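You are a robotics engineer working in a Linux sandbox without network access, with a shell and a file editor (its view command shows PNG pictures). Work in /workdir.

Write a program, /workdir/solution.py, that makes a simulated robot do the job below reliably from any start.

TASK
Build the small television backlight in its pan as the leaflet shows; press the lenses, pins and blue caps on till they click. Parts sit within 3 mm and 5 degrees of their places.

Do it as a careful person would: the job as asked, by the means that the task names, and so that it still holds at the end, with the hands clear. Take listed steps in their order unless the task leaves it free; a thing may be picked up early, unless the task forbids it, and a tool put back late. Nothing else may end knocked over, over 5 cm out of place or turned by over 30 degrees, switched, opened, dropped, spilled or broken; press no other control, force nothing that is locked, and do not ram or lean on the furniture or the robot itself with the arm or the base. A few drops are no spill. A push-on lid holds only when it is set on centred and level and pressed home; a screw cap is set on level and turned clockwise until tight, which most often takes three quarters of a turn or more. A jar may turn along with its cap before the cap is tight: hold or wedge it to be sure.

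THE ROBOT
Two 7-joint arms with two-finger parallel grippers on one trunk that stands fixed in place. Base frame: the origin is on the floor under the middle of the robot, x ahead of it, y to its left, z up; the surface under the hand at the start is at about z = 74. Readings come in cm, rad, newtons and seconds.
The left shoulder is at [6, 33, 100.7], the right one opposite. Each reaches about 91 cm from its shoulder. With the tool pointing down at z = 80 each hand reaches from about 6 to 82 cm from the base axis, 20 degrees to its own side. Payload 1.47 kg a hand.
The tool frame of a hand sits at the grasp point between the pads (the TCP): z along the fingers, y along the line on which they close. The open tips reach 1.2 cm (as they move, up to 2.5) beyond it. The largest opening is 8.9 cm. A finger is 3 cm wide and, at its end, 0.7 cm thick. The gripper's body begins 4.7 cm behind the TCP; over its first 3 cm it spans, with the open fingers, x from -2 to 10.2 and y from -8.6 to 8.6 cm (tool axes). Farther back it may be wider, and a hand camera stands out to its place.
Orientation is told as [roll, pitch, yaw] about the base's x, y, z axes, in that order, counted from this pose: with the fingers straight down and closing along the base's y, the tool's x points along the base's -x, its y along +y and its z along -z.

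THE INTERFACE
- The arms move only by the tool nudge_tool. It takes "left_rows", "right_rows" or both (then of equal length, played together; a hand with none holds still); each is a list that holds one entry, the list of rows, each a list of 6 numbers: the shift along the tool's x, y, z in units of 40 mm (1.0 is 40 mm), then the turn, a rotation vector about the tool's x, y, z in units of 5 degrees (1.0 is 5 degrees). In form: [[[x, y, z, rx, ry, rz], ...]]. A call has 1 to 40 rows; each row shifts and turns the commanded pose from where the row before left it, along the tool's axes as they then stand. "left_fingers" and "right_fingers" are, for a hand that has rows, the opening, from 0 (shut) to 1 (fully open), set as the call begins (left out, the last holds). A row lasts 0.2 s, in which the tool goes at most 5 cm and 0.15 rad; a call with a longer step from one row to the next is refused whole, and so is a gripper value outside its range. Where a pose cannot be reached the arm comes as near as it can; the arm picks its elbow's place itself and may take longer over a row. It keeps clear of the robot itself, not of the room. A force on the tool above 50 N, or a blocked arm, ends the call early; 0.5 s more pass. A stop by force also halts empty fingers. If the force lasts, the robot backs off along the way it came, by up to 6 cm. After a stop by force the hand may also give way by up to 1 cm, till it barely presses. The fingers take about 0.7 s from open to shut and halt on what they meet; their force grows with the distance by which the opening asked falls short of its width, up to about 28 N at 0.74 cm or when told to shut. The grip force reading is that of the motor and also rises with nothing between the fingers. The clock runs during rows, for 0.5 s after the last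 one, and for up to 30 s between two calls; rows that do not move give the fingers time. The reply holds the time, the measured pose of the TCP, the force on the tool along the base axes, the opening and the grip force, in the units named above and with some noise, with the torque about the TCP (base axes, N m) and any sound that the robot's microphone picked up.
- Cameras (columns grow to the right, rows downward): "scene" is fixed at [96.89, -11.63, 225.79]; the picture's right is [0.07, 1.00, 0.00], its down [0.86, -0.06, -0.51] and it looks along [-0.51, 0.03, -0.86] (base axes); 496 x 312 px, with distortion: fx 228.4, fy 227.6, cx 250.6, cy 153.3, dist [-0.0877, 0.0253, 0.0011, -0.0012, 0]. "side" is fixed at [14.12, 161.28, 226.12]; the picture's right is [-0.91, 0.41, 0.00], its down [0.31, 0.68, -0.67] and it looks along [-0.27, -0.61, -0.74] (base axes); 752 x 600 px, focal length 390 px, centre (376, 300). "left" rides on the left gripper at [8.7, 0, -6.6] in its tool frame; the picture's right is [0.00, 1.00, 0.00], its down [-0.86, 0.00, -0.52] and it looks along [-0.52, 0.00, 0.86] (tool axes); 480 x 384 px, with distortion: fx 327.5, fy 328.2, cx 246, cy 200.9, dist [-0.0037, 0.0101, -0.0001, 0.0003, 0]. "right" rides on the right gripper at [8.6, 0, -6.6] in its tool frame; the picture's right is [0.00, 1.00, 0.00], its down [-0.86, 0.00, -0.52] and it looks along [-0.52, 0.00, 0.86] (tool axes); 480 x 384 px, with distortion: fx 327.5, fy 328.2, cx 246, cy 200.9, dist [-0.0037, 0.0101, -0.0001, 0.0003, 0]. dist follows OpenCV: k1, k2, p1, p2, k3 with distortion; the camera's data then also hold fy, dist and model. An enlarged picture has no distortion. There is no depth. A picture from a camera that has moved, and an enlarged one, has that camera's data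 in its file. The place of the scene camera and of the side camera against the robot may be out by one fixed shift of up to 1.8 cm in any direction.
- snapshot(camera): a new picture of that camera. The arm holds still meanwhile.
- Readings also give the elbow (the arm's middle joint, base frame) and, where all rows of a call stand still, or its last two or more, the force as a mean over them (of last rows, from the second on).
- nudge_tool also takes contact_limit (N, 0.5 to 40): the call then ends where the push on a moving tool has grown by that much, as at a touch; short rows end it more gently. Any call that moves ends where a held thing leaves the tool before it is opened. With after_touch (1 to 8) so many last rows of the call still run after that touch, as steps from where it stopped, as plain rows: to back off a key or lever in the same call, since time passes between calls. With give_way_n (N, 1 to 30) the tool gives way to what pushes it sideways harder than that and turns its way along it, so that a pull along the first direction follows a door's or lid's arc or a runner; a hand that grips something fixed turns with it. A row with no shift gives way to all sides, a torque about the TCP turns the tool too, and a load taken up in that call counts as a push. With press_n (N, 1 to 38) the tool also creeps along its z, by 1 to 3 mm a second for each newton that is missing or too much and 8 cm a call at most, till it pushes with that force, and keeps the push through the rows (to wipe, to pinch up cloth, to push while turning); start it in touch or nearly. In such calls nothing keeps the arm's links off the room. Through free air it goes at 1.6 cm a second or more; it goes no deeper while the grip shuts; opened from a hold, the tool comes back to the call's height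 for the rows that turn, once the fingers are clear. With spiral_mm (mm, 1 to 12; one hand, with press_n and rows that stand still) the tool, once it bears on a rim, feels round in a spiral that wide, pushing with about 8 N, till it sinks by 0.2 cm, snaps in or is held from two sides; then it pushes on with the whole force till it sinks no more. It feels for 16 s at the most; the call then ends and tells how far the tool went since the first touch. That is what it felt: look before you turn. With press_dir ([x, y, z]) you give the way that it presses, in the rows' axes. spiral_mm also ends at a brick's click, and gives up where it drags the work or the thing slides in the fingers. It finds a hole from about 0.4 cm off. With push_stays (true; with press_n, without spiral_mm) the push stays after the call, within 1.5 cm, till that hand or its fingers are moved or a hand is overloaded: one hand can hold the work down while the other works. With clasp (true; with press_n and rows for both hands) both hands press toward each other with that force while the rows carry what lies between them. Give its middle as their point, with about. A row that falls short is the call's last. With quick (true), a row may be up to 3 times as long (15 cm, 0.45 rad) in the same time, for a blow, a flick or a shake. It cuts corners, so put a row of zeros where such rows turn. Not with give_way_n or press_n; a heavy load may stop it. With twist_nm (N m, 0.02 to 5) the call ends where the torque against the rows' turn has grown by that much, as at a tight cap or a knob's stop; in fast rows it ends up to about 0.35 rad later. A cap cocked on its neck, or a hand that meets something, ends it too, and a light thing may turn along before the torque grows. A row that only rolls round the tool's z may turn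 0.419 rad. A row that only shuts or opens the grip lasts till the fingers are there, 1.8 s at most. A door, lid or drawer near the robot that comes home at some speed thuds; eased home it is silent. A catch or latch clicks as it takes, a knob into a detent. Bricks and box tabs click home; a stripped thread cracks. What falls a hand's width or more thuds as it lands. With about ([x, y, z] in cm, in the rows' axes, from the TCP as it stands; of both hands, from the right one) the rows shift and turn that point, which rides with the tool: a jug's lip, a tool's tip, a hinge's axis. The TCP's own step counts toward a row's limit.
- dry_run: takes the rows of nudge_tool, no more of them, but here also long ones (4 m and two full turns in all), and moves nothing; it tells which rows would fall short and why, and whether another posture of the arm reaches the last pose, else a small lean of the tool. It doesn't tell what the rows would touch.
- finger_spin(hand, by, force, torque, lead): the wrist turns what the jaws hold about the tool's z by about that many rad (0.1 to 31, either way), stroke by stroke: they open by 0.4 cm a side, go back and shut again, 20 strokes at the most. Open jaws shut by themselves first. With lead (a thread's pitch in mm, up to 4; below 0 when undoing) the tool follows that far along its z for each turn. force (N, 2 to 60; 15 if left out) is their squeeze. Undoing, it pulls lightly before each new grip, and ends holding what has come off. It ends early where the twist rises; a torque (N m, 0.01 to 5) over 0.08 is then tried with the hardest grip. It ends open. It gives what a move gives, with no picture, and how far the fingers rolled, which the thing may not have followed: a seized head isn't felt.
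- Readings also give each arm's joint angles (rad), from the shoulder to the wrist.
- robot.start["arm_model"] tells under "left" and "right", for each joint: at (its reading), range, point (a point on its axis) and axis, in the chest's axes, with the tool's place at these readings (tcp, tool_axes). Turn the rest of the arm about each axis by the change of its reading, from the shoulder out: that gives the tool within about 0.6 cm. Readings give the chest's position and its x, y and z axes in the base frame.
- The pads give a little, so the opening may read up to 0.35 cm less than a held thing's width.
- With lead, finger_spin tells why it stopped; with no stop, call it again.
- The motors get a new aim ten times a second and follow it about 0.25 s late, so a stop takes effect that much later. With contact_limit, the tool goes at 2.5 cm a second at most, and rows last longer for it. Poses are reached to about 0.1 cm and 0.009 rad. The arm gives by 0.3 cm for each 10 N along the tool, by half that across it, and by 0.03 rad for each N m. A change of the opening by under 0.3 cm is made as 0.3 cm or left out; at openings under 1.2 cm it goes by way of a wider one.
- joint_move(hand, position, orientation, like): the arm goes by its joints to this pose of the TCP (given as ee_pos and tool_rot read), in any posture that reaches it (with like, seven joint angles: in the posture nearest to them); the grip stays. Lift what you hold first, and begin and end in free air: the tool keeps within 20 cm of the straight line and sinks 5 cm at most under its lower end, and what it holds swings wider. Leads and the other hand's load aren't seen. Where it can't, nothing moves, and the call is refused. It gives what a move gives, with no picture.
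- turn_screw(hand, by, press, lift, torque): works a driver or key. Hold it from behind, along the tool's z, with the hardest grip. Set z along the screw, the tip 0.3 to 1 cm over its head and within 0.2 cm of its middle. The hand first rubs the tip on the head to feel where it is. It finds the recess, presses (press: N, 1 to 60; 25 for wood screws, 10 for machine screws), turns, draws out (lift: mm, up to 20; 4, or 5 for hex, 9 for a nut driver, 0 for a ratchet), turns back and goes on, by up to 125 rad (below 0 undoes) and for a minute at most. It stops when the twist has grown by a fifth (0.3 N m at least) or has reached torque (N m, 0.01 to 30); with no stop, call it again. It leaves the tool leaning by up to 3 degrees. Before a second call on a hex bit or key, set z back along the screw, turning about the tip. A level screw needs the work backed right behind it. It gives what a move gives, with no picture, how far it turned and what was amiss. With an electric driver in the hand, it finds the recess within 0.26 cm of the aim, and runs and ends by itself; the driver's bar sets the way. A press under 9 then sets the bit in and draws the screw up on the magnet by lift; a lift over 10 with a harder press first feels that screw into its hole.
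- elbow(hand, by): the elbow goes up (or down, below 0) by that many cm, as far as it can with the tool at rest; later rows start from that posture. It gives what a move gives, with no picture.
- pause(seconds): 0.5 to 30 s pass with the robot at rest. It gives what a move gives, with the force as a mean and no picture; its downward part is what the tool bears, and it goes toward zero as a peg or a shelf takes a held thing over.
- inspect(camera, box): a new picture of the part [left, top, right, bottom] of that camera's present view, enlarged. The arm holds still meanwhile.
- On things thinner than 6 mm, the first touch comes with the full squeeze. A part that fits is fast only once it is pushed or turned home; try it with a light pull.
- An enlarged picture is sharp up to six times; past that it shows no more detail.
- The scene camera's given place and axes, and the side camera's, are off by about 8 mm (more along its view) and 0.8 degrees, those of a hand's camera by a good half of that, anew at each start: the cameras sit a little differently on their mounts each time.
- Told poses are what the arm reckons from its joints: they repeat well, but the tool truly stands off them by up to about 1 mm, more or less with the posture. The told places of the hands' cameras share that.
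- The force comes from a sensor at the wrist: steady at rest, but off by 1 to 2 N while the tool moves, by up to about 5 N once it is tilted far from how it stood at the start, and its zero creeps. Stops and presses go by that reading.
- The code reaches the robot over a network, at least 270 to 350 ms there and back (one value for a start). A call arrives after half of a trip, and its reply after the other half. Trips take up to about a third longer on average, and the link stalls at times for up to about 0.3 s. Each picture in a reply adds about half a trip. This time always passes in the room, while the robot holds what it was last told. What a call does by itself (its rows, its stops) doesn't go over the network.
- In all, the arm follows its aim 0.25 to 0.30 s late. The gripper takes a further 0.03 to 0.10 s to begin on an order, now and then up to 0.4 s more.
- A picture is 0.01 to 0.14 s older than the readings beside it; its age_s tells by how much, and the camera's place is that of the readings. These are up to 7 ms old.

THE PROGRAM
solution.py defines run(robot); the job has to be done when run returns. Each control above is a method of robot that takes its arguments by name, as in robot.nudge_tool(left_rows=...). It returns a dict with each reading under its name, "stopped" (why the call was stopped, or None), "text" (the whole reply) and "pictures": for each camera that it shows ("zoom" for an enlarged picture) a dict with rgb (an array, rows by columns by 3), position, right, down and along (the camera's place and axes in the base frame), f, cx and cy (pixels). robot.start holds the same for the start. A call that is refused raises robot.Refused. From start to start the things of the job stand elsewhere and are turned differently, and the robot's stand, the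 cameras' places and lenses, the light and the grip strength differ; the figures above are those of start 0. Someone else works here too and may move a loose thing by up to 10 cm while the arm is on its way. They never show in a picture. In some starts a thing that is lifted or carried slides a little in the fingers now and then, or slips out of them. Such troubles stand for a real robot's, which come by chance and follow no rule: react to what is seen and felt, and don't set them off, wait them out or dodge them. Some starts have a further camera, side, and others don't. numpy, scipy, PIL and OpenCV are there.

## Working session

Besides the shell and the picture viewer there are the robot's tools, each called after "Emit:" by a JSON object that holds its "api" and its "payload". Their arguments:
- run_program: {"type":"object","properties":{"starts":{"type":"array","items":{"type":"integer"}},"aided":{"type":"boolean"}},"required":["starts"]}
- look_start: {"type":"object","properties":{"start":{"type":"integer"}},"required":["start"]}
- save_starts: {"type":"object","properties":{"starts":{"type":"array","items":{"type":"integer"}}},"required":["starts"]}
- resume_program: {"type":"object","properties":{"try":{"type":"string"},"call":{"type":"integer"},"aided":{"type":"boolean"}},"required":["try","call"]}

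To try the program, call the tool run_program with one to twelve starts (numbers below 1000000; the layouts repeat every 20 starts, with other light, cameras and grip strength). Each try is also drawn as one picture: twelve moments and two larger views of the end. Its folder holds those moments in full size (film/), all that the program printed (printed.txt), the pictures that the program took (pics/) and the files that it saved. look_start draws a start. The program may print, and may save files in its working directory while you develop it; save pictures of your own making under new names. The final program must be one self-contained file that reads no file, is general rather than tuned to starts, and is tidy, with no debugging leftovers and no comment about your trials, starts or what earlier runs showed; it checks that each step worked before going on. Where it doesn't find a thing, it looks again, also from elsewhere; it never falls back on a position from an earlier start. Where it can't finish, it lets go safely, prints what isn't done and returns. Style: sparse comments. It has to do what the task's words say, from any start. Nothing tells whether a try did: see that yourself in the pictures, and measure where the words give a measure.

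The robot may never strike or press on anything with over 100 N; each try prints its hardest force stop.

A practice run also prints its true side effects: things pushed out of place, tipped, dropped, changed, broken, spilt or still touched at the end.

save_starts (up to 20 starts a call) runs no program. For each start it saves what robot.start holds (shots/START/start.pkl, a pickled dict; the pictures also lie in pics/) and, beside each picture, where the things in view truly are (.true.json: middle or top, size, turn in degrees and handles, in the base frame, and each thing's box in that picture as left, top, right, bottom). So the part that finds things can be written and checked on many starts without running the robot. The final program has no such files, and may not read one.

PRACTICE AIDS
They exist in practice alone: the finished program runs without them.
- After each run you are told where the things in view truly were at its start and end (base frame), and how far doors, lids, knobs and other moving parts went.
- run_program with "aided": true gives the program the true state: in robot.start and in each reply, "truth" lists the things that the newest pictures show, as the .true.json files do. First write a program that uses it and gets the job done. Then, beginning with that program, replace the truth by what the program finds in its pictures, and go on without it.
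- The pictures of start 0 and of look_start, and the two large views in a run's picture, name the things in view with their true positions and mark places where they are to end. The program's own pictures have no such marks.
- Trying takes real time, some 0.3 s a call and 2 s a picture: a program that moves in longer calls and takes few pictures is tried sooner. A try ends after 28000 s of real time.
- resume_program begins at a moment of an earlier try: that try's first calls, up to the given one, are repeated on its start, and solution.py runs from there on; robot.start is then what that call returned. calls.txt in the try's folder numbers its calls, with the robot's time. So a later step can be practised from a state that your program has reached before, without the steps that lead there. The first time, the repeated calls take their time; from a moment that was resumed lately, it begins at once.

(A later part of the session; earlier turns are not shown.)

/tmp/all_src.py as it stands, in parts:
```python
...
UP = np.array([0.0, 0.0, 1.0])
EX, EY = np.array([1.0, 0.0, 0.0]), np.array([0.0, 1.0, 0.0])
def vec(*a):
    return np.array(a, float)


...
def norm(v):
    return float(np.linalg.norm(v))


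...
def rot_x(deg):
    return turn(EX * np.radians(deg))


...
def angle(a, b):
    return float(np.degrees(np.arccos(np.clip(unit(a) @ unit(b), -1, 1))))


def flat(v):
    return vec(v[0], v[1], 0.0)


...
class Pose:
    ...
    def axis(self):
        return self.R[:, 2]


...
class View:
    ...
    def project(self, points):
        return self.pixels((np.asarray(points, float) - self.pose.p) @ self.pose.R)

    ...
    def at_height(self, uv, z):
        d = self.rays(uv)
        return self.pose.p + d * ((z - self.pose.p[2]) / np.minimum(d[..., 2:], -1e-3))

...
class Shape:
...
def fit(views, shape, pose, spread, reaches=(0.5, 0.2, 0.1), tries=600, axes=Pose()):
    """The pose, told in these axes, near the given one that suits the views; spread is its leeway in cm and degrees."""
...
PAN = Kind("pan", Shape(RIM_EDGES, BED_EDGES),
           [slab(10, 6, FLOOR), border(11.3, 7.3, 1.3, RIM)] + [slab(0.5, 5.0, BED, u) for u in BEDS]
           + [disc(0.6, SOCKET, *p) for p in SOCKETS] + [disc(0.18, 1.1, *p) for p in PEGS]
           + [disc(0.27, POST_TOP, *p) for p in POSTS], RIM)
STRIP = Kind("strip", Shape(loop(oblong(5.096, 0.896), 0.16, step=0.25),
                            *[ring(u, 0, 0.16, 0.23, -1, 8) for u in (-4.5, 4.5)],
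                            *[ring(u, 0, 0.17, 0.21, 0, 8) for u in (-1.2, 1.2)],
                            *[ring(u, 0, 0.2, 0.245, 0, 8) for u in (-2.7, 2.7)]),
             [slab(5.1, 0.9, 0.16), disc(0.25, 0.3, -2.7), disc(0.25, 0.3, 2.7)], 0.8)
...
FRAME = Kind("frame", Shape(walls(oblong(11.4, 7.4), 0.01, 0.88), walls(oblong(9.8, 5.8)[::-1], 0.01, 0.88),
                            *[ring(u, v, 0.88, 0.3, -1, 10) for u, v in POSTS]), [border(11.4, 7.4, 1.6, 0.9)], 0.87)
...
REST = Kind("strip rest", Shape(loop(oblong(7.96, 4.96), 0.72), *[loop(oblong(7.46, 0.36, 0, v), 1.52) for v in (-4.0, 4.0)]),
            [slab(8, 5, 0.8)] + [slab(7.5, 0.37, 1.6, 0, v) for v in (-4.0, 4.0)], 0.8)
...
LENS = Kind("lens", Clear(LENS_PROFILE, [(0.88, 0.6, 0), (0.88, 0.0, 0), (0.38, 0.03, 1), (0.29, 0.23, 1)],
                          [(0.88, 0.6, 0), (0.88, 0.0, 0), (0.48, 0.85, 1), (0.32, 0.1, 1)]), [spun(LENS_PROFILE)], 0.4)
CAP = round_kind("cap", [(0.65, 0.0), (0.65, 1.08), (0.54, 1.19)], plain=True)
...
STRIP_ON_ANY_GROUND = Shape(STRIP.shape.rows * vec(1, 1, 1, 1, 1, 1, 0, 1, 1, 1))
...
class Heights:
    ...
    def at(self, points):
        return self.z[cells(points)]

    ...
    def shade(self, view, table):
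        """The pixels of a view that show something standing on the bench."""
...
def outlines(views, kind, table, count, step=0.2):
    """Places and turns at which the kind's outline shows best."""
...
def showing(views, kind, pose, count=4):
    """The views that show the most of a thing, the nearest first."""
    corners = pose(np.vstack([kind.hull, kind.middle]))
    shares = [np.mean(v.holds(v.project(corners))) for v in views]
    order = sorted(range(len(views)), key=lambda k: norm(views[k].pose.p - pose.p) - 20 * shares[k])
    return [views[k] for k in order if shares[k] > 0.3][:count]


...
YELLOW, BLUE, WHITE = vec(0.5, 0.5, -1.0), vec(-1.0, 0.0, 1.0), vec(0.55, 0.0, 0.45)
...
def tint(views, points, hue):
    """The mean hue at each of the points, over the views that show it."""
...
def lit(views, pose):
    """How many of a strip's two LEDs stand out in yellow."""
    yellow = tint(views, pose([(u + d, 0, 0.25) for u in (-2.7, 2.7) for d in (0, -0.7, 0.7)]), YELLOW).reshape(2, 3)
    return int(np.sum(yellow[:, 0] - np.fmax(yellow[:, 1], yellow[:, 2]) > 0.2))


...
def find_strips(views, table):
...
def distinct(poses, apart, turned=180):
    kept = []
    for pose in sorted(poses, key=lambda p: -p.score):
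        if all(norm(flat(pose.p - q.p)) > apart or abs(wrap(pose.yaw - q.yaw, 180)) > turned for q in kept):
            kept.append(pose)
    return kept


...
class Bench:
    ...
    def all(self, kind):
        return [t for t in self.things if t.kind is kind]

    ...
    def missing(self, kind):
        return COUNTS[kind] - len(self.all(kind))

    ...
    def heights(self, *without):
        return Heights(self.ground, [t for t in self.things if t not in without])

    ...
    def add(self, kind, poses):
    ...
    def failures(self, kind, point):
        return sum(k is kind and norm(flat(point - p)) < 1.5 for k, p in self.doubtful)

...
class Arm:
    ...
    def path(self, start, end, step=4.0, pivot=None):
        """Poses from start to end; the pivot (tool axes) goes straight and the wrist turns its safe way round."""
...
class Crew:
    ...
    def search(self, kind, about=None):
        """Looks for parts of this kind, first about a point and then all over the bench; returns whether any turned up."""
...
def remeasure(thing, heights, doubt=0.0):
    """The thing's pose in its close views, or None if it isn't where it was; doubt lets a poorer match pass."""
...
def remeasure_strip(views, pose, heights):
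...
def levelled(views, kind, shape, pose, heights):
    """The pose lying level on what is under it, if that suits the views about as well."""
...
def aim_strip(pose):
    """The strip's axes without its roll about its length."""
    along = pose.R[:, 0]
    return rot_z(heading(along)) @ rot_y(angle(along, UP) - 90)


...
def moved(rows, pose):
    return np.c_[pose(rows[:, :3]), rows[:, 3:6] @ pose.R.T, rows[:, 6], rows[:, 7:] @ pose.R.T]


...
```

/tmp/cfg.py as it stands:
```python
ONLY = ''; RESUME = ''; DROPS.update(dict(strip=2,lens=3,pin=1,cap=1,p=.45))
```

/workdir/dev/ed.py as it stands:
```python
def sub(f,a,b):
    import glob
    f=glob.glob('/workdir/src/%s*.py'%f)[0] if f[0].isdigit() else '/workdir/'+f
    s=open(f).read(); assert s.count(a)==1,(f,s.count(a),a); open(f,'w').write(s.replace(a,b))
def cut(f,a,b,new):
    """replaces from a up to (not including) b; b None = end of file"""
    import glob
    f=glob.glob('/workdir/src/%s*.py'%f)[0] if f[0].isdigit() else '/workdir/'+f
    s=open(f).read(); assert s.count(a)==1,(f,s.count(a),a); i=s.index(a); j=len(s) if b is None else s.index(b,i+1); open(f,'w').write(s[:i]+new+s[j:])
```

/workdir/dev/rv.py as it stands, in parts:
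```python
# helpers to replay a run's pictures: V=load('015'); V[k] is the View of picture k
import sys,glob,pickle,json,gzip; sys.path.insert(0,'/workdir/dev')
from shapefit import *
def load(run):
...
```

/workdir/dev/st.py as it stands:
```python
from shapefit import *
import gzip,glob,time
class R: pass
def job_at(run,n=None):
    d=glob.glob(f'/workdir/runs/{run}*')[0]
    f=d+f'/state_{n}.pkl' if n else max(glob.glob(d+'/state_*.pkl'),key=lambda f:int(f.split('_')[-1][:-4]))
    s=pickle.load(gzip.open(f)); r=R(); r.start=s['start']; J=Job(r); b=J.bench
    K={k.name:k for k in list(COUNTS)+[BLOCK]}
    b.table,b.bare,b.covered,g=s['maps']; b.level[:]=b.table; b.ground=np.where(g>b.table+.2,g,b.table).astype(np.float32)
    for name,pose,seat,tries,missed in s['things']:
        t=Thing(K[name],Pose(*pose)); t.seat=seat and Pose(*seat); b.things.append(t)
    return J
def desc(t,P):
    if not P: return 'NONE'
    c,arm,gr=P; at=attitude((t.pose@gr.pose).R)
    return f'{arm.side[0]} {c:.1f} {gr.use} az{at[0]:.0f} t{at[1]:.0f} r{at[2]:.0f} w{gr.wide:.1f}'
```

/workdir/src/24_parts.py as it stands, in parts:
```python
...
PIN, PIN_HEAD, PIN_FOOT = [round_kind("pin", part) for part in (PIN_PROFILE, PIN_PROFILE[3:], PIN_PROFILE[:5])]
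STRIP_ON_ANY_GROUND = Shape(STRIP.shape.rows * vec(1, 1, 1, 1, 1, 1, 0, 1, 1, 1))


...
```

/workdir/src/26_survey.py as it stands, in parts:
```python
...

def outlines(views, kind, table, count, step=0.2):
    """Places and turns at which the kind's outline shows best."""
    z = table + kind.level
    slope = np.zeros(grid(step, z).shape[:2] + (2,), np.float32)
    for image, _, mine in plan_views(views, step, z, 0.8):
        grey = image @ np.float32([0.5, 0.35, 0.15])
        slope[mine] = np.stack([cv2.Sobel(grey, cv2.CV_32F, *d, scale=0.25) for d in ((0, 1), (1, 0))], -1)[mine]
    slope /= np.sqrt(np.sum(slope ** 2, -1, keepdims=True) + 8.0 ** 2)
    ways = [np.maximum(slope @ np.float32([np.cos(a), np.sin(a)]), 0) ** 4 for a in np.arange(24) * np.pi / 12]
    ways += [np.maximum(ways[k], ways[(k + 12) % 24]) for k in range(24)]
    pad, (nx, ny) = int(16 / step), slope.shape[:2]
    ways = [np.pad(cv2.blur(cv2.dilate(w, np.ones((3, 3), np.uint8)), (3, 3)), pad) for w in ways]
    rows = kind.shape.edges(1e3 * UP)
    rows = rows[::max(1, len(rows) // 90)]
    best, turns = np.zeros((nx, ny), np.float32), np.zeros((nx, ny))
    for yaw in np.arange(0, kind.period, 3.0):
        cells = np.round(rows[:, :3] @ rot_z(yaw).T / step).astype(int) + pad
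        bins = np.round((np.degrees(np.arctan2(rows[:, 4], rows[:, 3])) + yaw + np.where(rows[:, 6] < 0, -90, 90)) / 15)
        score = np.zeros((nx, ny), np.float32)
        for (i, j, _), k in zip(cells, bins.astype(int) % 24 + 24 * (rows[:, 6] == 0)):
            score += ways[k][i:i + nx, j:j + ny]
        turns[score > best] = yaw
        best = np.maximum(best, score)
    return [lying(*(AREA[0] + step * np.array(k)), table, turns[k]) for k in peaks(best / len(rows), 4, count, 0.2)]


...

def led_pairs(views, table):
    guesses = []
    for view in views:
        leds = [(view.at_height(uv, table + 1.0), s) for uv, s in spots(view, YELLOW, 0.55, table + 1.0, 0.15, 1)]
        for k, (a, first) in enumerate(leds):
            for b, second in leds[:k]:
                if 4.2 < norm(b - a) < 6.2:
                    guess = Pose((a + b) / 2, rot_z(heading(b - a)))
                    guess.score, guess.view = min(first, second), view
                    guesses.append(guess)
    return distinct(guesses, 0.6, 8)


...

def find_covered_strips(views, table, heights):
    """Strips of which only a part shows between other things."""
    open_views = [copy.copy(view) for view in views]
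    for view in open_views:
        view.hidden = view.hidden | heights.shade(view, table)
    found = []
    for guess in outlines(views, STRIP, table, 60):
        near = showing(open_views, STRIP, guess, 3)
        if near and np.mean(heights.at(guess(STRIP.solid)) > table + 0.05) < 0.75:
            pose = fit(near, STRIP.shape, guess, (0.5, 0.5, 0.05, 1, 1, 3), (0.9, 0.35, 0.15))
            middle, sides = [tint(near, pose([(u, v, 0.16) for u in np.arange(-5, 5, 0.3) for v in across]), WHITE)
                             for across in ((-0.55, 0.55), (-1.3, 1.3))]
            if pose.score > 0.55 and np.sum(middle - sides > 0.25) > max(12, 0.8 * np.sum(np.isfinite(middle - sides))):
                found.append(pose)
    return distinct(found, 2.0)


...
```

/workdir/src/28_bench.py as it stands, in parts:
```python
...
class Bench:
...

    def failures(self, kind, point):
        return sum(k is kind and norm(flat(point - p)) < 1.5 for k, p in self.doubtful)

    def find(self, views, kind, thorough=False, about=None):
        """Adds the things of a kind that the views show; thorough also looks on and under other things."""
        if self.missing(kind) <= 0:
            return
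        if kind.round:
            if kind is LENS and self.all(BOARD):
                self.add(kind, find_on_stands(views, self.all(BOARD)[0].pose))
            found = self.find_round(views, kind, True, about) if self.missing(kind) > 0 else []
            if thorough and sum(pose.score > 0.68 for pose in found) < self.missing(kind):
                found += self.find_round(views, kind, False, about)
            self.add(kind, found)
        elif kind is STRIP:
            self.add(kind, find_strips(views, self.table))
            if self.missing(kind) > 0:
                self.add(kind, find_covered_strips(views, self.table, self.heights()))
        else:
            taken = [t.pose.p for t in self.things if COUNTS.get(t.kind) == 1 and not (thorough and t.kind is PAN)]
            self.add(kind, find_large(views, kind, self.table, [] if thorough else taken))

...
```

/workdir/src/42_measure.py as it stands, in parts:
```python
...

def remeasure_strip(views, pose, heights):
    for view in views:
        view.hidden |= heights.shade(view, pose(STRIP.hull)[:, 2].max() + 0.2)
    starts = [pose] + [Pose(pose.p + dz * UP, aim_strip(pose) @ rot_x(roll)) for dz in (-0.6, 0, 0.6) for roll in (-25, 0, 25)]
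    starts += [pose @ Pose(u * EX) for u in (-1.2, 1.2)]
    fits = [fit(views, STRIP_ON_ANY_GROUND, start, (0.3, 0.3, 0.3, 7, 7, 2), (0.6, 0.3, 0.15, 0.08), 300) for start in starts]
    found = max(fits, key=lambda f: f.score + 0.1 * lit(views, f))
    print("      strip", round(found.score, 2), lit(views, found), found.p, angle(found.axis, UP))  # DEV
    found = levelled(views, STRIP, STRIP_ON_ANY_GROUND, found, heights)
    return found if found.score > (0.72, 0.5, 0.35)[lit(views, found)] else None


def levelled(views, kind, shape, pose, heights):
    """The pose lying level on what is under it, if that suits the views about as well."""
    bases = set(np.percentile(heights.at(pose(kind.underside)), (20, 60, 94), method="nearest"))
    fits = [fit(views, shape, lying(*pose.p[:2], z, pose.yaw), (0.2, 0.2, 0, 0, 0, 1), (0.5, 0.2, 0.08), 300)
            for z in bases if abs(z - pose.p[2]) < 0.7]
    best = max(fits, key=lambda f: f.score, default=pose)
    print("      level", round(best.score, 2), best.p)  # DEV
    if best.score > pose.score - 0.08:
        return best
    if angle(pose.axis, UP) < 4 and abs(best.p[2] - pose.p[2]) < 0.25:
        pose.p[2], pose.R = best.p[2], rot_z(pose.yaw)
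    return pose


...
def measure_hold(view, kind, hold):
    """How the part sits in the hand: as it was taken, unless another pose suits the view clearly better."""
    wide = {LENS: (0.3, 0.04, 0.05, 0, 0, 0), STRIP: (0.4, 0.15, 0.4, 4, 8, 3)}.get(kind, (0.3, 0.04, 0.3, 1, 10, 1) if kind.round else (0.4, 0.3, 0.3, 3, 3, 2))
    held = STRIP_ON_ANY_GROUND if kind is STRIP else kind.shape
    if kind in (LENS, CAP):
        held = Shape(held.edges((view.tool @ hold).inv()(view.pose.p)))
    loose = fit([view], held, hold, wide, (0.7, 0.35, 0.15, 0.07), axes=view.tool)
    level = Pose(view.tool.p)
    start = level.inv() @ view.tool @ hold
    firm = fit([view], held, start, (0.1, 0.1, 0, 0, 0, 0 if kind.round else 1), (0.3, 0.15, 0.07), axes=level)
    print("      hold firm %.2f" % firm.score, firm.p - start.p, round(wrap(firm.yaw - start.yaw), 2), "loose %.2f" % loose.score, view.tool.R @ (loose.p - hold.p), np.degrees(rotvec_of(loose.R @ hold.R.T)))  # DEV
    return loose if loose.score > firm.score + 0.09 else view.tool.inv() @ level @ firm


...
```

```bash
cd /workdir && sed -n 1,182p src/22_edges.py | grep -v '^\s*$' | sed -n '1,30p;75,170p'
```

```text
# An edge sample is a row: point, tangent, side (1 where brighter on the left, seen from above;
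# -1 where darker; 0 where either) and the way it has to face to be seen.
def line(a, b, side=1, facing=(0, 0, 0), step=0.3):
    a, b = np.array(a, float), np.array(b, float)
    n = max(2, int(round(norm(b - a) / step)))
    points = a + (b - a) * ((np.arange(n) + 0.5) / n)[:, None]
    return np.hstack([points, np.tile(np.r_[unit(b - a), side, facing], (n, 1))])
def loop(corners, z, side=1, step=0.3):
    pairs = zip(corners, list(corners[1:]) + [corners[0]])
    return np.vstack([line((*a, z), (*b, z), side, step=step) for a, b in pairs])
def oblong(a, b, x=0.0, y=0.0):
    return [(x - a, y - b), (x + a, y - b), (x + a, y + b), (x - a, y + b)]
def ring(x, y, z, r, side=1, n=16):
    a = np.arange(n) * 2 * np.pi / n
    c, s, o = np.cos(a), np.sin(a), np.zeros(n)
    return np.c_[x + r * c, y + r * s, o + z, -s, c, o, o + side, o, o, o]
class Shape:
    def __init__(self, *parts):
        self.rows = np.vstack(parts)
    def edges(self, eye):
        return self.rows[np.sum((eye - self.rows[:, :3]) * self.rows[:, 7:], axis=1) >= 0]
class Trace:
    """The contrast across each edge sample of a shape as seen in one view."""
    def __init__(self, view, rel, shape, reach):
        rows = shape.edges(rel.inv().p)
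        q = rel(rows[:, :3])
        uv = view.pixels(q)
        keep = view.holds(uv, 2) & (q[:, 2] > 2)
        self.view, self.total = view, len(rows)
        self.rows, self.uv, q = rows[keep], uv[keep], q[keep]
        used = [k for k, t in enumerate(traces) if t.count]
        if not used:
            return x, traces, spread
        nudged = [scene(x + 1e-3 * spread[j] * np.eye(len(x))[j]) for j in free]
        slopes = {k: np.stack([traces[k].shift(s[k][1]) for s in nudged], 1) / (1e-3 * spread[free]) for k in used}
        step, widths = np.zeros(len(free)), (0.5, 0.35, 0.25, 0.25)
        prior = 1 / spread[free] ** 2
        if tries and level < max(1, len(reaches) - 1):
            moves = np.vstack([slopes[k] / (0.6 * reach * traces[k].scale) for k in used])
            scatter = np.linalg.cholesky(np.linalg.inv(moves.T @ moves * len(free) / len(moves) + np.diag(prior)))
            best = step[:, None]
            for shrink in (1.0, 0.5, 0.25):
                trials = np.hstack([best, np.repeat(best, tries // best.shape[1], 1)])
                trials[:, best.shape[1]:] += shrink * scatter @ rng.normal(size=trials[:, best.shape[1]:].shape)
                votes = sum(traces[k].votes(slopes[k] @ trials, max(1.0, (0.07 + 0.1 * shrink) * reach * traces[k].scale))
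                            for k in used)
                best = trials[:, np.argsort(-votes * np.exp(-0.01 * prior @ (x[free, None] + trials) ** 2))[:6]]
            step, widths = best[:, 0], (0.2, 0.15, 0.12)
        for width in widths:
            info = np.diag(prior)
            pull = -info @ (x[free] + step)
            for k in used:
                t, slope = traces[k], slopes[k]
                miss, weight = t.nearest(slope @ step, max(0.8, width * reach * t.scale))
                weight = weight / max(0.7, 0.02 * t.scale, 0.1 * reach * t.scale) ** 2
                info += slope.T @ (slope * weight[:, None])
                pull += slope.T @ (weight * miss)
            cover = np.linalg.inv(info)
            step = step + cover @ pull
        x[free] += step
    error = np.zeros(len(x))
    error[free] = np.sqrt(np.diag(cover))
    return x, [Trace(view, rel, shape, 0.12) for view, rel, shape in scene(x)], error
def support(traces):
    """The share of the edge samples in view that lie on an edge, and the share that is in view."""
    hits = sum(t.nearest(np.zeros(t.count), max(0.9, 0.035 * t.scale))[1].sum() for t in traces if t.count)
    count = sum(t.count for t in traces)
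    return hits / max(count, 1), max([t.count / max(t.total, 1) for t in traces], default=0.0)
def fit(views, shape, pose, spread, reaches=(0.5, 0.2, 0.1), tries=600, axes=Pose()):
    """The pose, told in these axes, near the given one that suits the views; spread is its leeway in cm and degrees."""
    spread = np.r_[spread[:3], np.radians(spread[3:])]
    eyes = [v.pose.inv() @ axes for v in views]
    x, traces, error = align(lambda x: [(v, e @ pose.stepped(x), shape) for v, e in zip(views, eyes)],
                             spread, reaches, tries)
    found = pose.stepped(x)
    found.score, found.seen = support(traces)
    found.error = np.r_[error[:3], np.degrees(error[3:])]
    return found
class Revolved:
    """A round part; its profile lists (radius, height) from the bottom up. Of a plain one only the outline counts."""
    def __init__(self, profile, plain):
        self.r, self.z = np.array(profile, float).T
        self.steps = np.arange(-2.19 if plain else 0.03, 2.2, 0.06)
        self.rows = np.vstack([ring(0, 0, z, r, 0, max(10, int(56 * r))) for r, z in profile])
    def inside(self, points):
        z = points[..., 2]
        limit = np.interp(z, self.z + 1e-4 * np.arange(len(self.z)), self.r) - 0.012
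        return (np.hypot(points[..., 0], points[..., 1]) < limit) & (z > self.z[0] + 0.01) & (z < self.z[-1] - 0.01)
    def edges(self, eye):
        rows = [self.rows]
        for r0, r1, z0, z1 in zip(self.r, self.r[1:], self.z, self.z[1:]):
            if z1 - z0 < 0.14:
                continue
            c = (r0 + (r1 - r0) / (z1 - z0) * (eye[2] - z0)) / (np.hypot(eye[0], eye[1]) + 1e-6)
            for a in np.arctan2(eye[1], eye[0]) + np.arccos(c) * vec(-1, 1) if abs(c) < 1 else ():
                out = vec(np.cos(a), np.sin(a), 0)
                rows.append(line(r0 * out + z0 * UP, r1 * out + z1 * UP, 0, step=0.1))
        rows = np.vstack(rows)
        ahead = rows[:, None, :3] + unit(eye - rows[:, :3])[:, None] * self.steps[:, None]
        return rows[~self.inside(ahead).any(1)]
class Clear(Revolved):
    """A round part that shows rings (radius, height, side) through itself: some from above, others from below."""
    def __init__(self, profile, above, below):
        super().__init__(profile, True)
        self.above, self.below = [np.vstack([ring(0, 0, z, r, side, 32) for r, z, side in rings]) for rings in (above, below)]
    def edges(self, eye):
        rise = unit(eye)[2]
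        return np.vstack([super().edges(eye)] + [rings for rings, way in ((self.above, 1), (self.below, -1)) if way * rise > 0.4])
```

```bash
cd /workdir && cp -r src /tmp/src_025 && cat > /tmp/e1.py <<'E'
import sys; sys.path.insert(0,'/workdir/dev')
from ed import *
sub('24','''STRIP_ON_ANY_GROUND = Shape(STRIP.shape.rows * vec(1, 1, 1, 1, 1, 1, 0, 1, 1, 1))
''','''STRIP_FRONT = Shape(STRIP.shape.rows * vec(1, 1, 1, 1, 1, 1, 0, 1, 1, 1))
STRIP_BACK = Shape(STRIP_FRONT.rows[:-32])
OVERTURN = Pose(0.16 * UP, rot_x(180))
''')
sub('26','''def outlines(views, kind, table, count, step=0.2):
    """Places and turns at which the kind's outline shows best."""''','''def outlines(views, kind, table, count, hue=(0.5, 0.35, 0.15), step=0.2):
    """Places and turns at which the kind's outline shows best in this hue."""''')
sub('26','''        grey = image @ np.float32([0.5, 0.35, 0.15])
        slope[mine]''','''        grey = image @ np.float32(hue)
        slope[mine]''')
sub('26','''def led_pairs(''','''def shows_back(views, pose):
    """Whether a plain cream band lies here, unlike the ground on either side of it."""
    bands = [tint(views, pose([(u, v, 0.16) for u in np.arange(-4, 4.1, 0.2)]), YELLOW) for v in (0, -0.6, 0.6, -1.35, 1.35)]
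    own, seen = np.fmax(bands[1], bands[2]), np.isfinite(bands[0] + bands[1] + bands[2])
    steps = [np.nanmedian(np.r_[bands[0] - side, 0]) for side in bands[3:]]
    return (seen.sum() > 22 and np.sum(bands[0] - own > 0.2) < 2 and np.median(own[seen]) > -0.1
            and all(step > 0.05 or step < -0.15 for step in steps))


def led_pairs(''')
sub('26','''def find_covered_strips(''','''def find_overturned_strips(views, table):
    found = []
    for guess in outlines(views, STRIP, table, 10, 4 * YELLOW) + outlines(views, STRIP, table, 10):
        near = showing(views, STRIP, guess, 3)
        for z in (0.1, 0.8, 1.7) if near else ():
            p = near[0].at_height(near[0].project(guess.p + STRIP.level * UP), table + z + 0.2) - 0.2 * UP
            pose = fit(near, STRIP_BACK, Pose(p, guess.R), (0.4, 0.4, 0.4, 10, 10, 3), (0.8, 0.35, 0.2, 0.12))
            if pose.score > 0.55 and pose.p[2] > table - 0.4 and shows_back(near, pose):
                found.append(overturned(pose))
    return distinct(found, 2.5)


def overturned(pose):
    other = pose @ OVERTURN
    other.score = pose.score
    return other


def find_covered_strips(''')
sub('26','''            middle, sides = [tint(near, pose([(u, v, 0.16) for u in np.arange(-5, 5, 0.3) for v in across]), WHITE)
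                             for across in ((-0.55, 0.55), (-1.3, 1.3))]
            if pose.score > 0.55 and np.sum(middle - sides > 0.25) > max(12, 0.8 * np.sum(np.isfinite(middle - sides))):
''','''            middle, sides = [pose([(u, v, 0.16) for u in np.arange(-5, 5, 0.3) for v in (-half, half)]) for half in (0.55, 1.3)]
            steps = tint(near, middle, WHITE) - tint(near, sides, WHITE)
            cream = (steps > 0.25) & (tint(near, middle, YELLOW) > -0.1)
            if pose.score > 0.55 and cream.sum() > max(12, 0.8 * np.isfinite(steps).sum()):
''')
sub('28','''            self.add(kind, find_strips(views, self.table))
            if self.missing(kind) > 0:
                self.add(kind, find_covered_strips(views, self.table, self.heights()))
''','''            for search in (find_strips, find_overturned_strips, functools.partial(find_covered_strips, heights=self.heights())):
                if self.missing(kind) > 0:
                    self.add(kind, [pose for pose in search(views, self.table) if self.failures(kind, pose.p, 4.0) < 2])
''')
sub('28','''    def failures(self, kind, point):
        return sum(k is kind and norm(flat(point - p)) < 1.5 for k, p in self.doubtful)''','''    def failures(self, kind, point, within=1.5):
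        return sum(k is kind and norm(flat(point - p)) < within for k, p in self.doubtful)''')
cut('42','def remeasure_strip(','def levelled(','''def remeasure_strip(views, pose, heights):
    for view in views:
        view.hidden |= heights.shade(view, pose(STRIP.hull)[:, 2].max() + 0.2)
    pose = pose if pose.axis[2] > 0 else overturned(pose)
    starts = [pose] + [Pose(pose.p + dz * UP, aim_strip(pose) @ rot_x(roll)) for dz in (-0.6, 0, 0.6) for roll in (-25, 0, 25)]
    starts += [pose @ Pose(u * EX) for u in (-1.2, 1.2)]
    fits = [fit(views, STRIP_FRONT, start, (0.3, 0.3, 0.3, 7, 7, 2), (0.6, 0.3, 0.15, 0.08), 300) for start in starts]
    found = max(fits, key=lambda f: f.score + 0.1 * lit(views, f))
    print("      strip", round(found.score, 2), lit(views, found), found.p, angle(found.axis, UP))  # DEV
    if shows_back(views, found):
        found = fit(views, STRIP_BACK, found, (0.1, 0.1, 0.2, 5, 2, 1), (0.3, 0.15, 0.08), 300)
        print("      back", round(found.score, 2), found.p, angle(found.axis, UP))  # DEV
        return overturned(levelled(views, STRIP, STRIP_BACK, found, heights, 0.14)) if found.score > 0.5 else None
    found = levelled(views, STRIP, STRIP_FRONT, found, heights)
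    return found if found.score > (0.72, 0.5, 0.35)[lit(views, found)] else None


''')
sub('42','''def levelled(views, kind, shape, pose, heights):
    """The pose lying level on what is under it, if that suits the views about as well."""
    bases = set(np.percentile(heights.at(pose(kind.underside)), (20, 60, 94), method="nearest"))
''','''def levelled(views, kind, shape, pose, heights, gap=0.0):
    """The pose lying level, this gap over what is under it, if that suits the views about as well."""
    bases = set(gap + np.percentile(heights.at(pose(kind.underside)), (20, 60, 94), method="nearest"))
''')
sub('42','''    held = STRIP_ON_ANY_GROUND if kind is STRIP else kind.shape
    if kind in (LENS, CAP):
''','''    held = kind.shape
    if kind is STRIP:
        held = STRIP_FRONT if (view.tool @ hold).axis[2] > 0 else Shape(moved(STRIP_BACK.rows, OVERTURN))
    elif kind in (LENS, CAP):
''')
E
python3 /tmp/e1.py; grep -n ANY_GROUND src/*.py; cat > dev/t_back.py <<'E'
from st import *; from rv import load
G=remeasure.__globals__
for run,ks in [('025_start83',[34,35,36]),('025_start89',[32,33,34]),('025_start89',[71,72,73]),('025_start83',[84,85,86]),('025_start96',[33,34,35]),('025_start83',list(range(37,47))),('025_start89',list(range(35,45))),('025_start82',[49,50,51])]:
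    V=load(run); t0=time.time(); f=find_overturned_strips([V[k] for k in ks],74.0)
    print(run,ks[0],[(p.p.round(1),round(angle(p.axis,UP)),round(p.yaw),round(p.score,2)) for p in f],'%.0fs'%(time.time()-t0))
E
cd dev; python3 t_back.py
```

```text
025_start83 34 [(array([ 69.1, -12.9,  76. ]), 166, 173, np.float64(0.73))] 5s
025_start89 32 [(array([ 50.2, -13.7,  75.6]), 142, 92, np.float64(0.72)), (array([ 69.3, -19.3,  74.7]), 178, 178, np.float64(0.67)), (array([49.8, -9.6, 74.8]), 141, 90, np.float64(0.66)), (array([ 62.6, -37. ,  75.5]), 163, 87, np.float64(0.65)), (array([ 58.4, -13.9,  74.6]), 162, 90, np.float64(0.6))] 5s
025_start89 71 [(array([67. ,  0. , 74.4]), 176, 4, np.float64(0.86)), (array([ 68.8, -18.8,  75.1]), 149, 177, np.float64(0.6))] 5s
025_start83 84 [(array([ 66.8, -42.3,  76. ]), 168, 89, np.float64(0.73)), (array([ 66.8, -46.6,  76. ]), 169, 92, np.float64(0.72)), (array([ 50.7, -51.1,  74.5]), 166, 0, np.float64(0.71)), (array([ 63.3, -51.1,  74.5]), 164, 1, np.float64(0.69)), (array([ 56.8, -51.1,  74.5]), 165, 0, np.float64(0.69)), (array([ 50.7, -38. ,  74.8]), 174, 0, np.float64(0.69)), (array([ 63.5, -37.9,  74.6]), 174, 0, np.float64(0.62)), (array([ 46.3, -43.7,  74. ]), 164, 90, np.float64(0.6)), (array([ 46.4, -47. ,  74.1]), 173, 91, np.float64(0.58))] 5s
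025_start96 33 [(array([ 50.2, -18.8,  75.2]), 145, 90, np.float64(0.72))] 4s
025_start83 37 [(array([ 69.1, -12.9,  76.4]), 166, 173, np.float64(0.79)), (array([ 52.2, -27.9,  75. ]), 169, 8, np.float64(0.68)), (array([ 48.5, -32.5,  74.4]), 172, 98, np.float64(0.68)), (array([ 55.2, -48.9,  74.8]), 169, 8, np.float64(0.67)), (array([ 50.3, -45.1,  74.6]), 168, 98, np.float64(0.65)), (array([ 60.2, -29.3,  74.1]), 179, 143, np.float64(0.58))] 5s
025_start89 35 [(array([ 69.4, -19.2,  74.5]), 179, 178, np.float64(0.68)), (array([ 52.8, -53.4,  74.6]), 157, 177, np.float64(0.65)), (array([ 55.4, -37.1,  75.5]), 170, 44, np.float64(0.56))] 5s
025_start82 49 [] 4s
```

```bash
cd /workdir/dev && cat >> t_back.py <<'E'
    for p in f:
        q=overturned(p); near=showing([V[k] for k in ks],STRIP,q,3)
        print('     ',p.p.round(1),*[np.array([np.nanmedian(tint(near,q([(u,v,.16) for u in np.arange(-4,4.1,.2)]),h)) for v in (0,-1.35,1.35)]).round(2) for h in (YELLOW,WHITE)])
E
python3 t_back.py | grep '^   '; cat > t_col.py <<'E'
from st import *; from rv import load
for d in sorted(glob.glob('/workdir/runs/02[25]_*')):
    run=d.split('/')[-1]; J=job_at(run,min(int(f.split('_')[-1][:-4]) for f in glob.glob(d+'/state_*'))); V=load(run); o=''
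    for side in ('left','right'):
      views=[V[k] for k in range(1,11) if V[k].side==side]; y=[]
      for t in J.bench.all(STRIP):
        near=showing(views,STRIP,t.pose,1)
        if near: y.append([np.nanmedian(tint(near,t.pose([(u,v,.16) for u in np.arange(-4,4.1,.2) for v in (-.55,.55)]),h)) for h in (YELLOW,WHITE)])
      for kind,pt in ((FRAME,[(u,v,.9) for u in range(-8,8) for v in (-6.6,6.6)]),(REST,[(u,v,.8) for u in range(-7,7) for v in (-2,2)]),(PAN,[(u,v,.3) for u in (-4.5,-2,2,4.5) for v in range(-3,4)])):
        t=J.bench.all(kind)[0]; near=showing(views,kind,t.pose,1)
        if near: o+=' %s %.2f %.1f'%(kind.name[-4:],*[np.nanmedian(tint(near,t.pose(pt),h)) for h in (YELLOW,WHITE)])
      o+=' S'+str(np.round(y,2).tolist()).replace(' ','')+' |'
    print(run[-2:],o.replace('0.','.'))
E
python3 t_col.py 2>&1 | grep -v -i warn | cut -c1-190
```

```text
      [ 69.1 -12.9  76. ] [0.17 0.08 0.07] [5.37 5.12 5.31]
      [ 50.2 -13.7  75.6] [ 0.39  0.59 -0.11] [4.96 4.07 4.59]
      [ 69.3 -19.3  74.7] [0.13 0.01 0.01] [5.13 5.2  5.18]
      [49.8 -9.6 74.8] [0.39 0.61 0.02] [4.98 4.08 4.6 ]
      [ 62.6 -37.   75.5] [ 0.04 -0.2  -0.22] [4.4  4.55 4.62]
      [ 58.4 -13.9  74.6] [ 0.47 -0.13  0.38] [4.15 4.07 4.72]
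      [67.   0.  74.4] [ 0.1  -0.01 -0.21] [5.4  5.11 4.89]
      [ 68.8 -18.8  75.1] [0.12 0.   0.01] [5.28 5.34 4.98]
      [ 66.8 -42.3  76. ] [ 0.09 -0.17 -0.17] [4.52 5.01 5.  ]
      [ 66.8 -46.6  76. ] [ 0.09 -0.16 -0.17] [4.51 4.98 4.97]
      [ 50.7 -51.1  74.5] [ 0.11 -0.17 -0.14] [4.74 4.97 4.88]
      [ 63.3 -51.1  74.5] [ 0.1  -0.17 -0.16] [4.54 4.95 4.92]
      [ 56.8 -51.1  74.5] [ 0.1  -0.18 -0.15] [4.65 4.95 4.92]
      [ 50.7 -38.   74.8] [ 0.1  -0.17 -0.16] [4.8  4.95 4.99]
      [ 63.5 -37.9  74.6] [ 0.1  -0.17 -0.17] [4.58 4.96 5.  ]
      [ 46.3 -43.7  74. ] [ 0.1  -0.13 -0.17] [4.77 4.83 4.93]
      [ 46.4 -47.   74.1] [ 0.1  -0.12 -0.17] [4.76 4.83 4.93]
      [ 50.2 -18.8  75.2] [ 0.4   0.6  -0.17] [5.03 4.13 4.65]
      [ 69.1 -12.9  76.4] [0.16 0.08 0.07] [5.32 4.86 4.97]
      [ 52.2 -27.9  75. ] [ 0.1  -0.17 -0.15] [4.72 4.92 4.54]
      [ 48.5 -32.5  74.4] [ 0.1  -0.14 -0.18] [4.64 4.82 4.92]
      [ 55.2 -48.9  74.8] [ 0.1  -0.17 -0.14] [4.7  4.94 4.62]
      [ 50.3 -45.1  74.6] [ 0.1  -0.14 -0.17] [4.69 4.83 4.89]
      [ 60.2 -29.3  74.1] [ 0.15  0.03 -0.14] [4.73 4.5  4.8 ]
      [ 69.4 -19.2  74.5] [0.11 0.   0.  ] [5.18 5.26 5.24]
      [ 52.8 -53.4  74.6] [ 0.04 -0.21 -0.23] [4.68 4.87 4.88]
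      [ 55.4 -37.1  75.5] [-0.02 -0.11 -0.22] [5.52 5.31 5.07]
  if near: o+=' %s %.2f %.1f'%(kind.name[-4:],*[np.nanmedian(tint(near,t.pose(pt),h)) for h in (YELLOW,WHITE)])
  if near: y.append([np.nanmedian(tint(near,t.pose([(u,v,.16) for u in np.arange(-4,4.1,.2) for v in (-.55,.55)]),h)) for h in (YELLOW,WHITE)])
68  rest .45 5.1 pan nan nan S[[.05,5.55]] | rame .04 4.3 rest .37 5.3 pan .02 5.4 S[[.12,5.33],[.1,5.52],[.12,5.26]] |
69  rest .49 5.0 pan .10 5.2 S[[.19,5.43]] | rame .22 4.8 rest .43 5.3 pan .15 5.5 S[[.0,5.57],[.0,5.58],[.0,5.58]] |
70  rest .45 5.2 pan .06 5.5 S[] | rame .08 4.7 rest .38 5.2 pan .04 5.3 S[[.11,5.5],[.1,5.53],[.08,5.54]] |
71  rest .41 4.9 pan .01 5.1 S[[.12,5.12],[.14,5.32],[.14,5.31]] | rame .09 4.5 rest .40 5.1 pan .05 5.2 S[[.16,5.39],[.18,5.41],[.18,5.4]] |
72  rest .42 5.1 pan .04 5.3 S[[.11,5.45],[.08,5.47]] | rame .11 4.7 rest .41 5.2 pan .07 5.3 S[[.05,5.55],[.13,5.51],[.15,5.5]] |
73  rest .39 5.3 pan .03 5.3 S[[.35,5.28],[-.02,4.98]] | rame .08 4.7 rest .39 5.3 pan .05 5.5 S[[.16,5.25],[.03,5.53],[.07,5.54]] |
74  rest .45 5.2 S[] | rame .09 4.5 rest .41 5.2 pan .06 5.3 S[[.11,5.52],[.08,5.51],[.08,5.54]] |
75  rest .44 5.1 pan .07 5.1 S[[.18,5.35],[.17,5.41]] | rame .05 4.6 rest .39 5.1 pan .01 5.2 S[[.03,5.56],[.12,5.4]] |
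76  rest .48 5.2 pan .08 5.4 S[[.19,5.4],[.18,5.37]] | rame .08 4.7 rest .39 5.1 pan .04 5.3 S[[.14,5.4],[.0,5.58],[.15,5.44]] |
77  rest .52 4.8 pan .07 5.1 S[[.18,5.11]] | rame .05 4.4 rest .38 5.1 pan .02 5.2 S[[.1,5.47],[.13,5.37],[.13,5.27]] |
78  rest .48 5.0 pan .10 5.4 S[[.16,5.37],[nan,nan]] | rame .10 4.6 rest .41 5.1 pan .07 5.1 S[[.13,5.45],[.16,5.42],[.11,5.46]] |
79  S[[.14,5.23]] | rame .09 4.6 rest .42 5.1 pan .04 5.2 S[[.13,5.45],[.12,5.47],[.14,5.3]] |
80  rest .51 5.0 pan .10 5.3 S[[.18,5.41]] | rame .10 4.8 rest .40 5.3 pan .06 5.4 S[[.0,5.58],[.0,5.58],[.11,5.53]] |
82  rest .44 5.3 pan .00 5.6 S[[.01,5.57],[.1,5.53]] | rame .08 4.5 rest .41 5.1 pan .05 5.1 S[[.13,5.47],[.11,5.42],[.17,5.27]] |
83  rest .41 5.2 pan .04 5.4 S[[.1,5.53]] | rame .10 4.7 rest .44 5.2 pan .07 5.3 S[[.07,5.55],[.09,5.54],[.13,4.75]] |
84  rest .46 5.2 pan .06 5.5 S[[.18,5.4]] | rame .19 4.7 rest .48 5.2 pan .15 5.1 S[[.17,5.49],[.07,5.55]] |
87  S[[.18,5.29]] | rame .09 4.7 rest .43 5.2 pan .05 5.1 S[[.05,5.55],[.04,5.56],[.15,5.34]] |
88  rest .55 5.0 pan nan nan S[[.13,5.43]] | rame .12 4.3 rest .49 4.9 pan .10 5.3 S[[.19,5.33],[.19,5.27],[.19,5.2]] |
89  rest .42 5.2 pan .03 5.4 S[[.06,5.48]] | rame .04 4.6 rest .34 5.2 pan .00 5.2 S[[.05,5.5],[.02,5.54],[-.01,5.56]] |
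90  rest .44 5.1 pan .05 5.5 S[] | rame .10 4.7 rest .40 5.2 pan .06 5.3 S[[.12,5.49],[.1,5.51],[.11,5.51]] |
92  rest .43 5.1 pan .04 5.3 S[[.12,5.47],[.1,5.5]] | rame .05 4.6 rest .36 5.3 pan .02 5.2 S[[.06,5.55],[.07,5.54],[.02,5.57]] |
96  rest .45 5.1 pan .04 5.2 S[[.15,5.23],[.15,5.21]] | rame .06 4.5 rest .37 5.0 pan .03 5.1 S[[.06,5.44],[.11,5.36],[.13,5.31]] |
```

```bash
cd /workdir && ls && wc -l src/*.py && cat mk.sh build.sh && ls runs | tail -30
```

```text
alltruth.txt
build.sh
dev
mk.sh
mont.py
out
pics
probe_base.py
runs
short.sh
shots
show.sh
solution.py
src
start0
   115 src/10_geometry.py
    60 src/20_view.py
   182 src/22_edges.py
   115 src/24_parts.py
    56 src/25_heights.py
   323 src/26_survey.py
   114 src/28_bench.py
   268 src/30_hand.py
   322 src/34_grasps.py
   119 src/40_moves.py
   154 src/42_measure.py
   353 src/44_job.py
  2181 total
#!/bin/bash
# mk.sh "only kinds" [resume state file] ["lens=2,pin=1,p=.4" injected drops] : dev build
cd /workdir; echo "ONLY = '$1'; RESUME = '$2'; DROPS.update(dict($3))" > /tmp/cfg.py; ./build.sh dev/p_dev.py /tmp/cfg.py ${@:4}
#!/bin/bash
# build.sh [extra files]: concatenates src/*.py (or only those below 40 when extras are given) into solution.py
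cd /workdir
python3 - "$@" <<'PY'
import sys,glob
fs=sorted(glob.glob('src/*.py'))
out='\n\n\n'.join(open(f).read().strip('\n') for f in fs+sys.argv[1:])+'\n'
compile(out,'solution.py','exec'); open('solution.py','w').write(out); print(len(out.split('\n')),'lines')
PY
022_start68
022_start69
022_start70
022_start71
022_start72
022_start73
022_start74
022_start75
022_start76
022_start77
022_start78
022_start79
023_start72
024_start21
024_start25
024_start26
024_start32
024_start37
025_start80
025_start82
025_start83
025_start84
025_start87
025_start88
025_start89
025_start90
025_start92
025_start96
026_start1
026_start5
```

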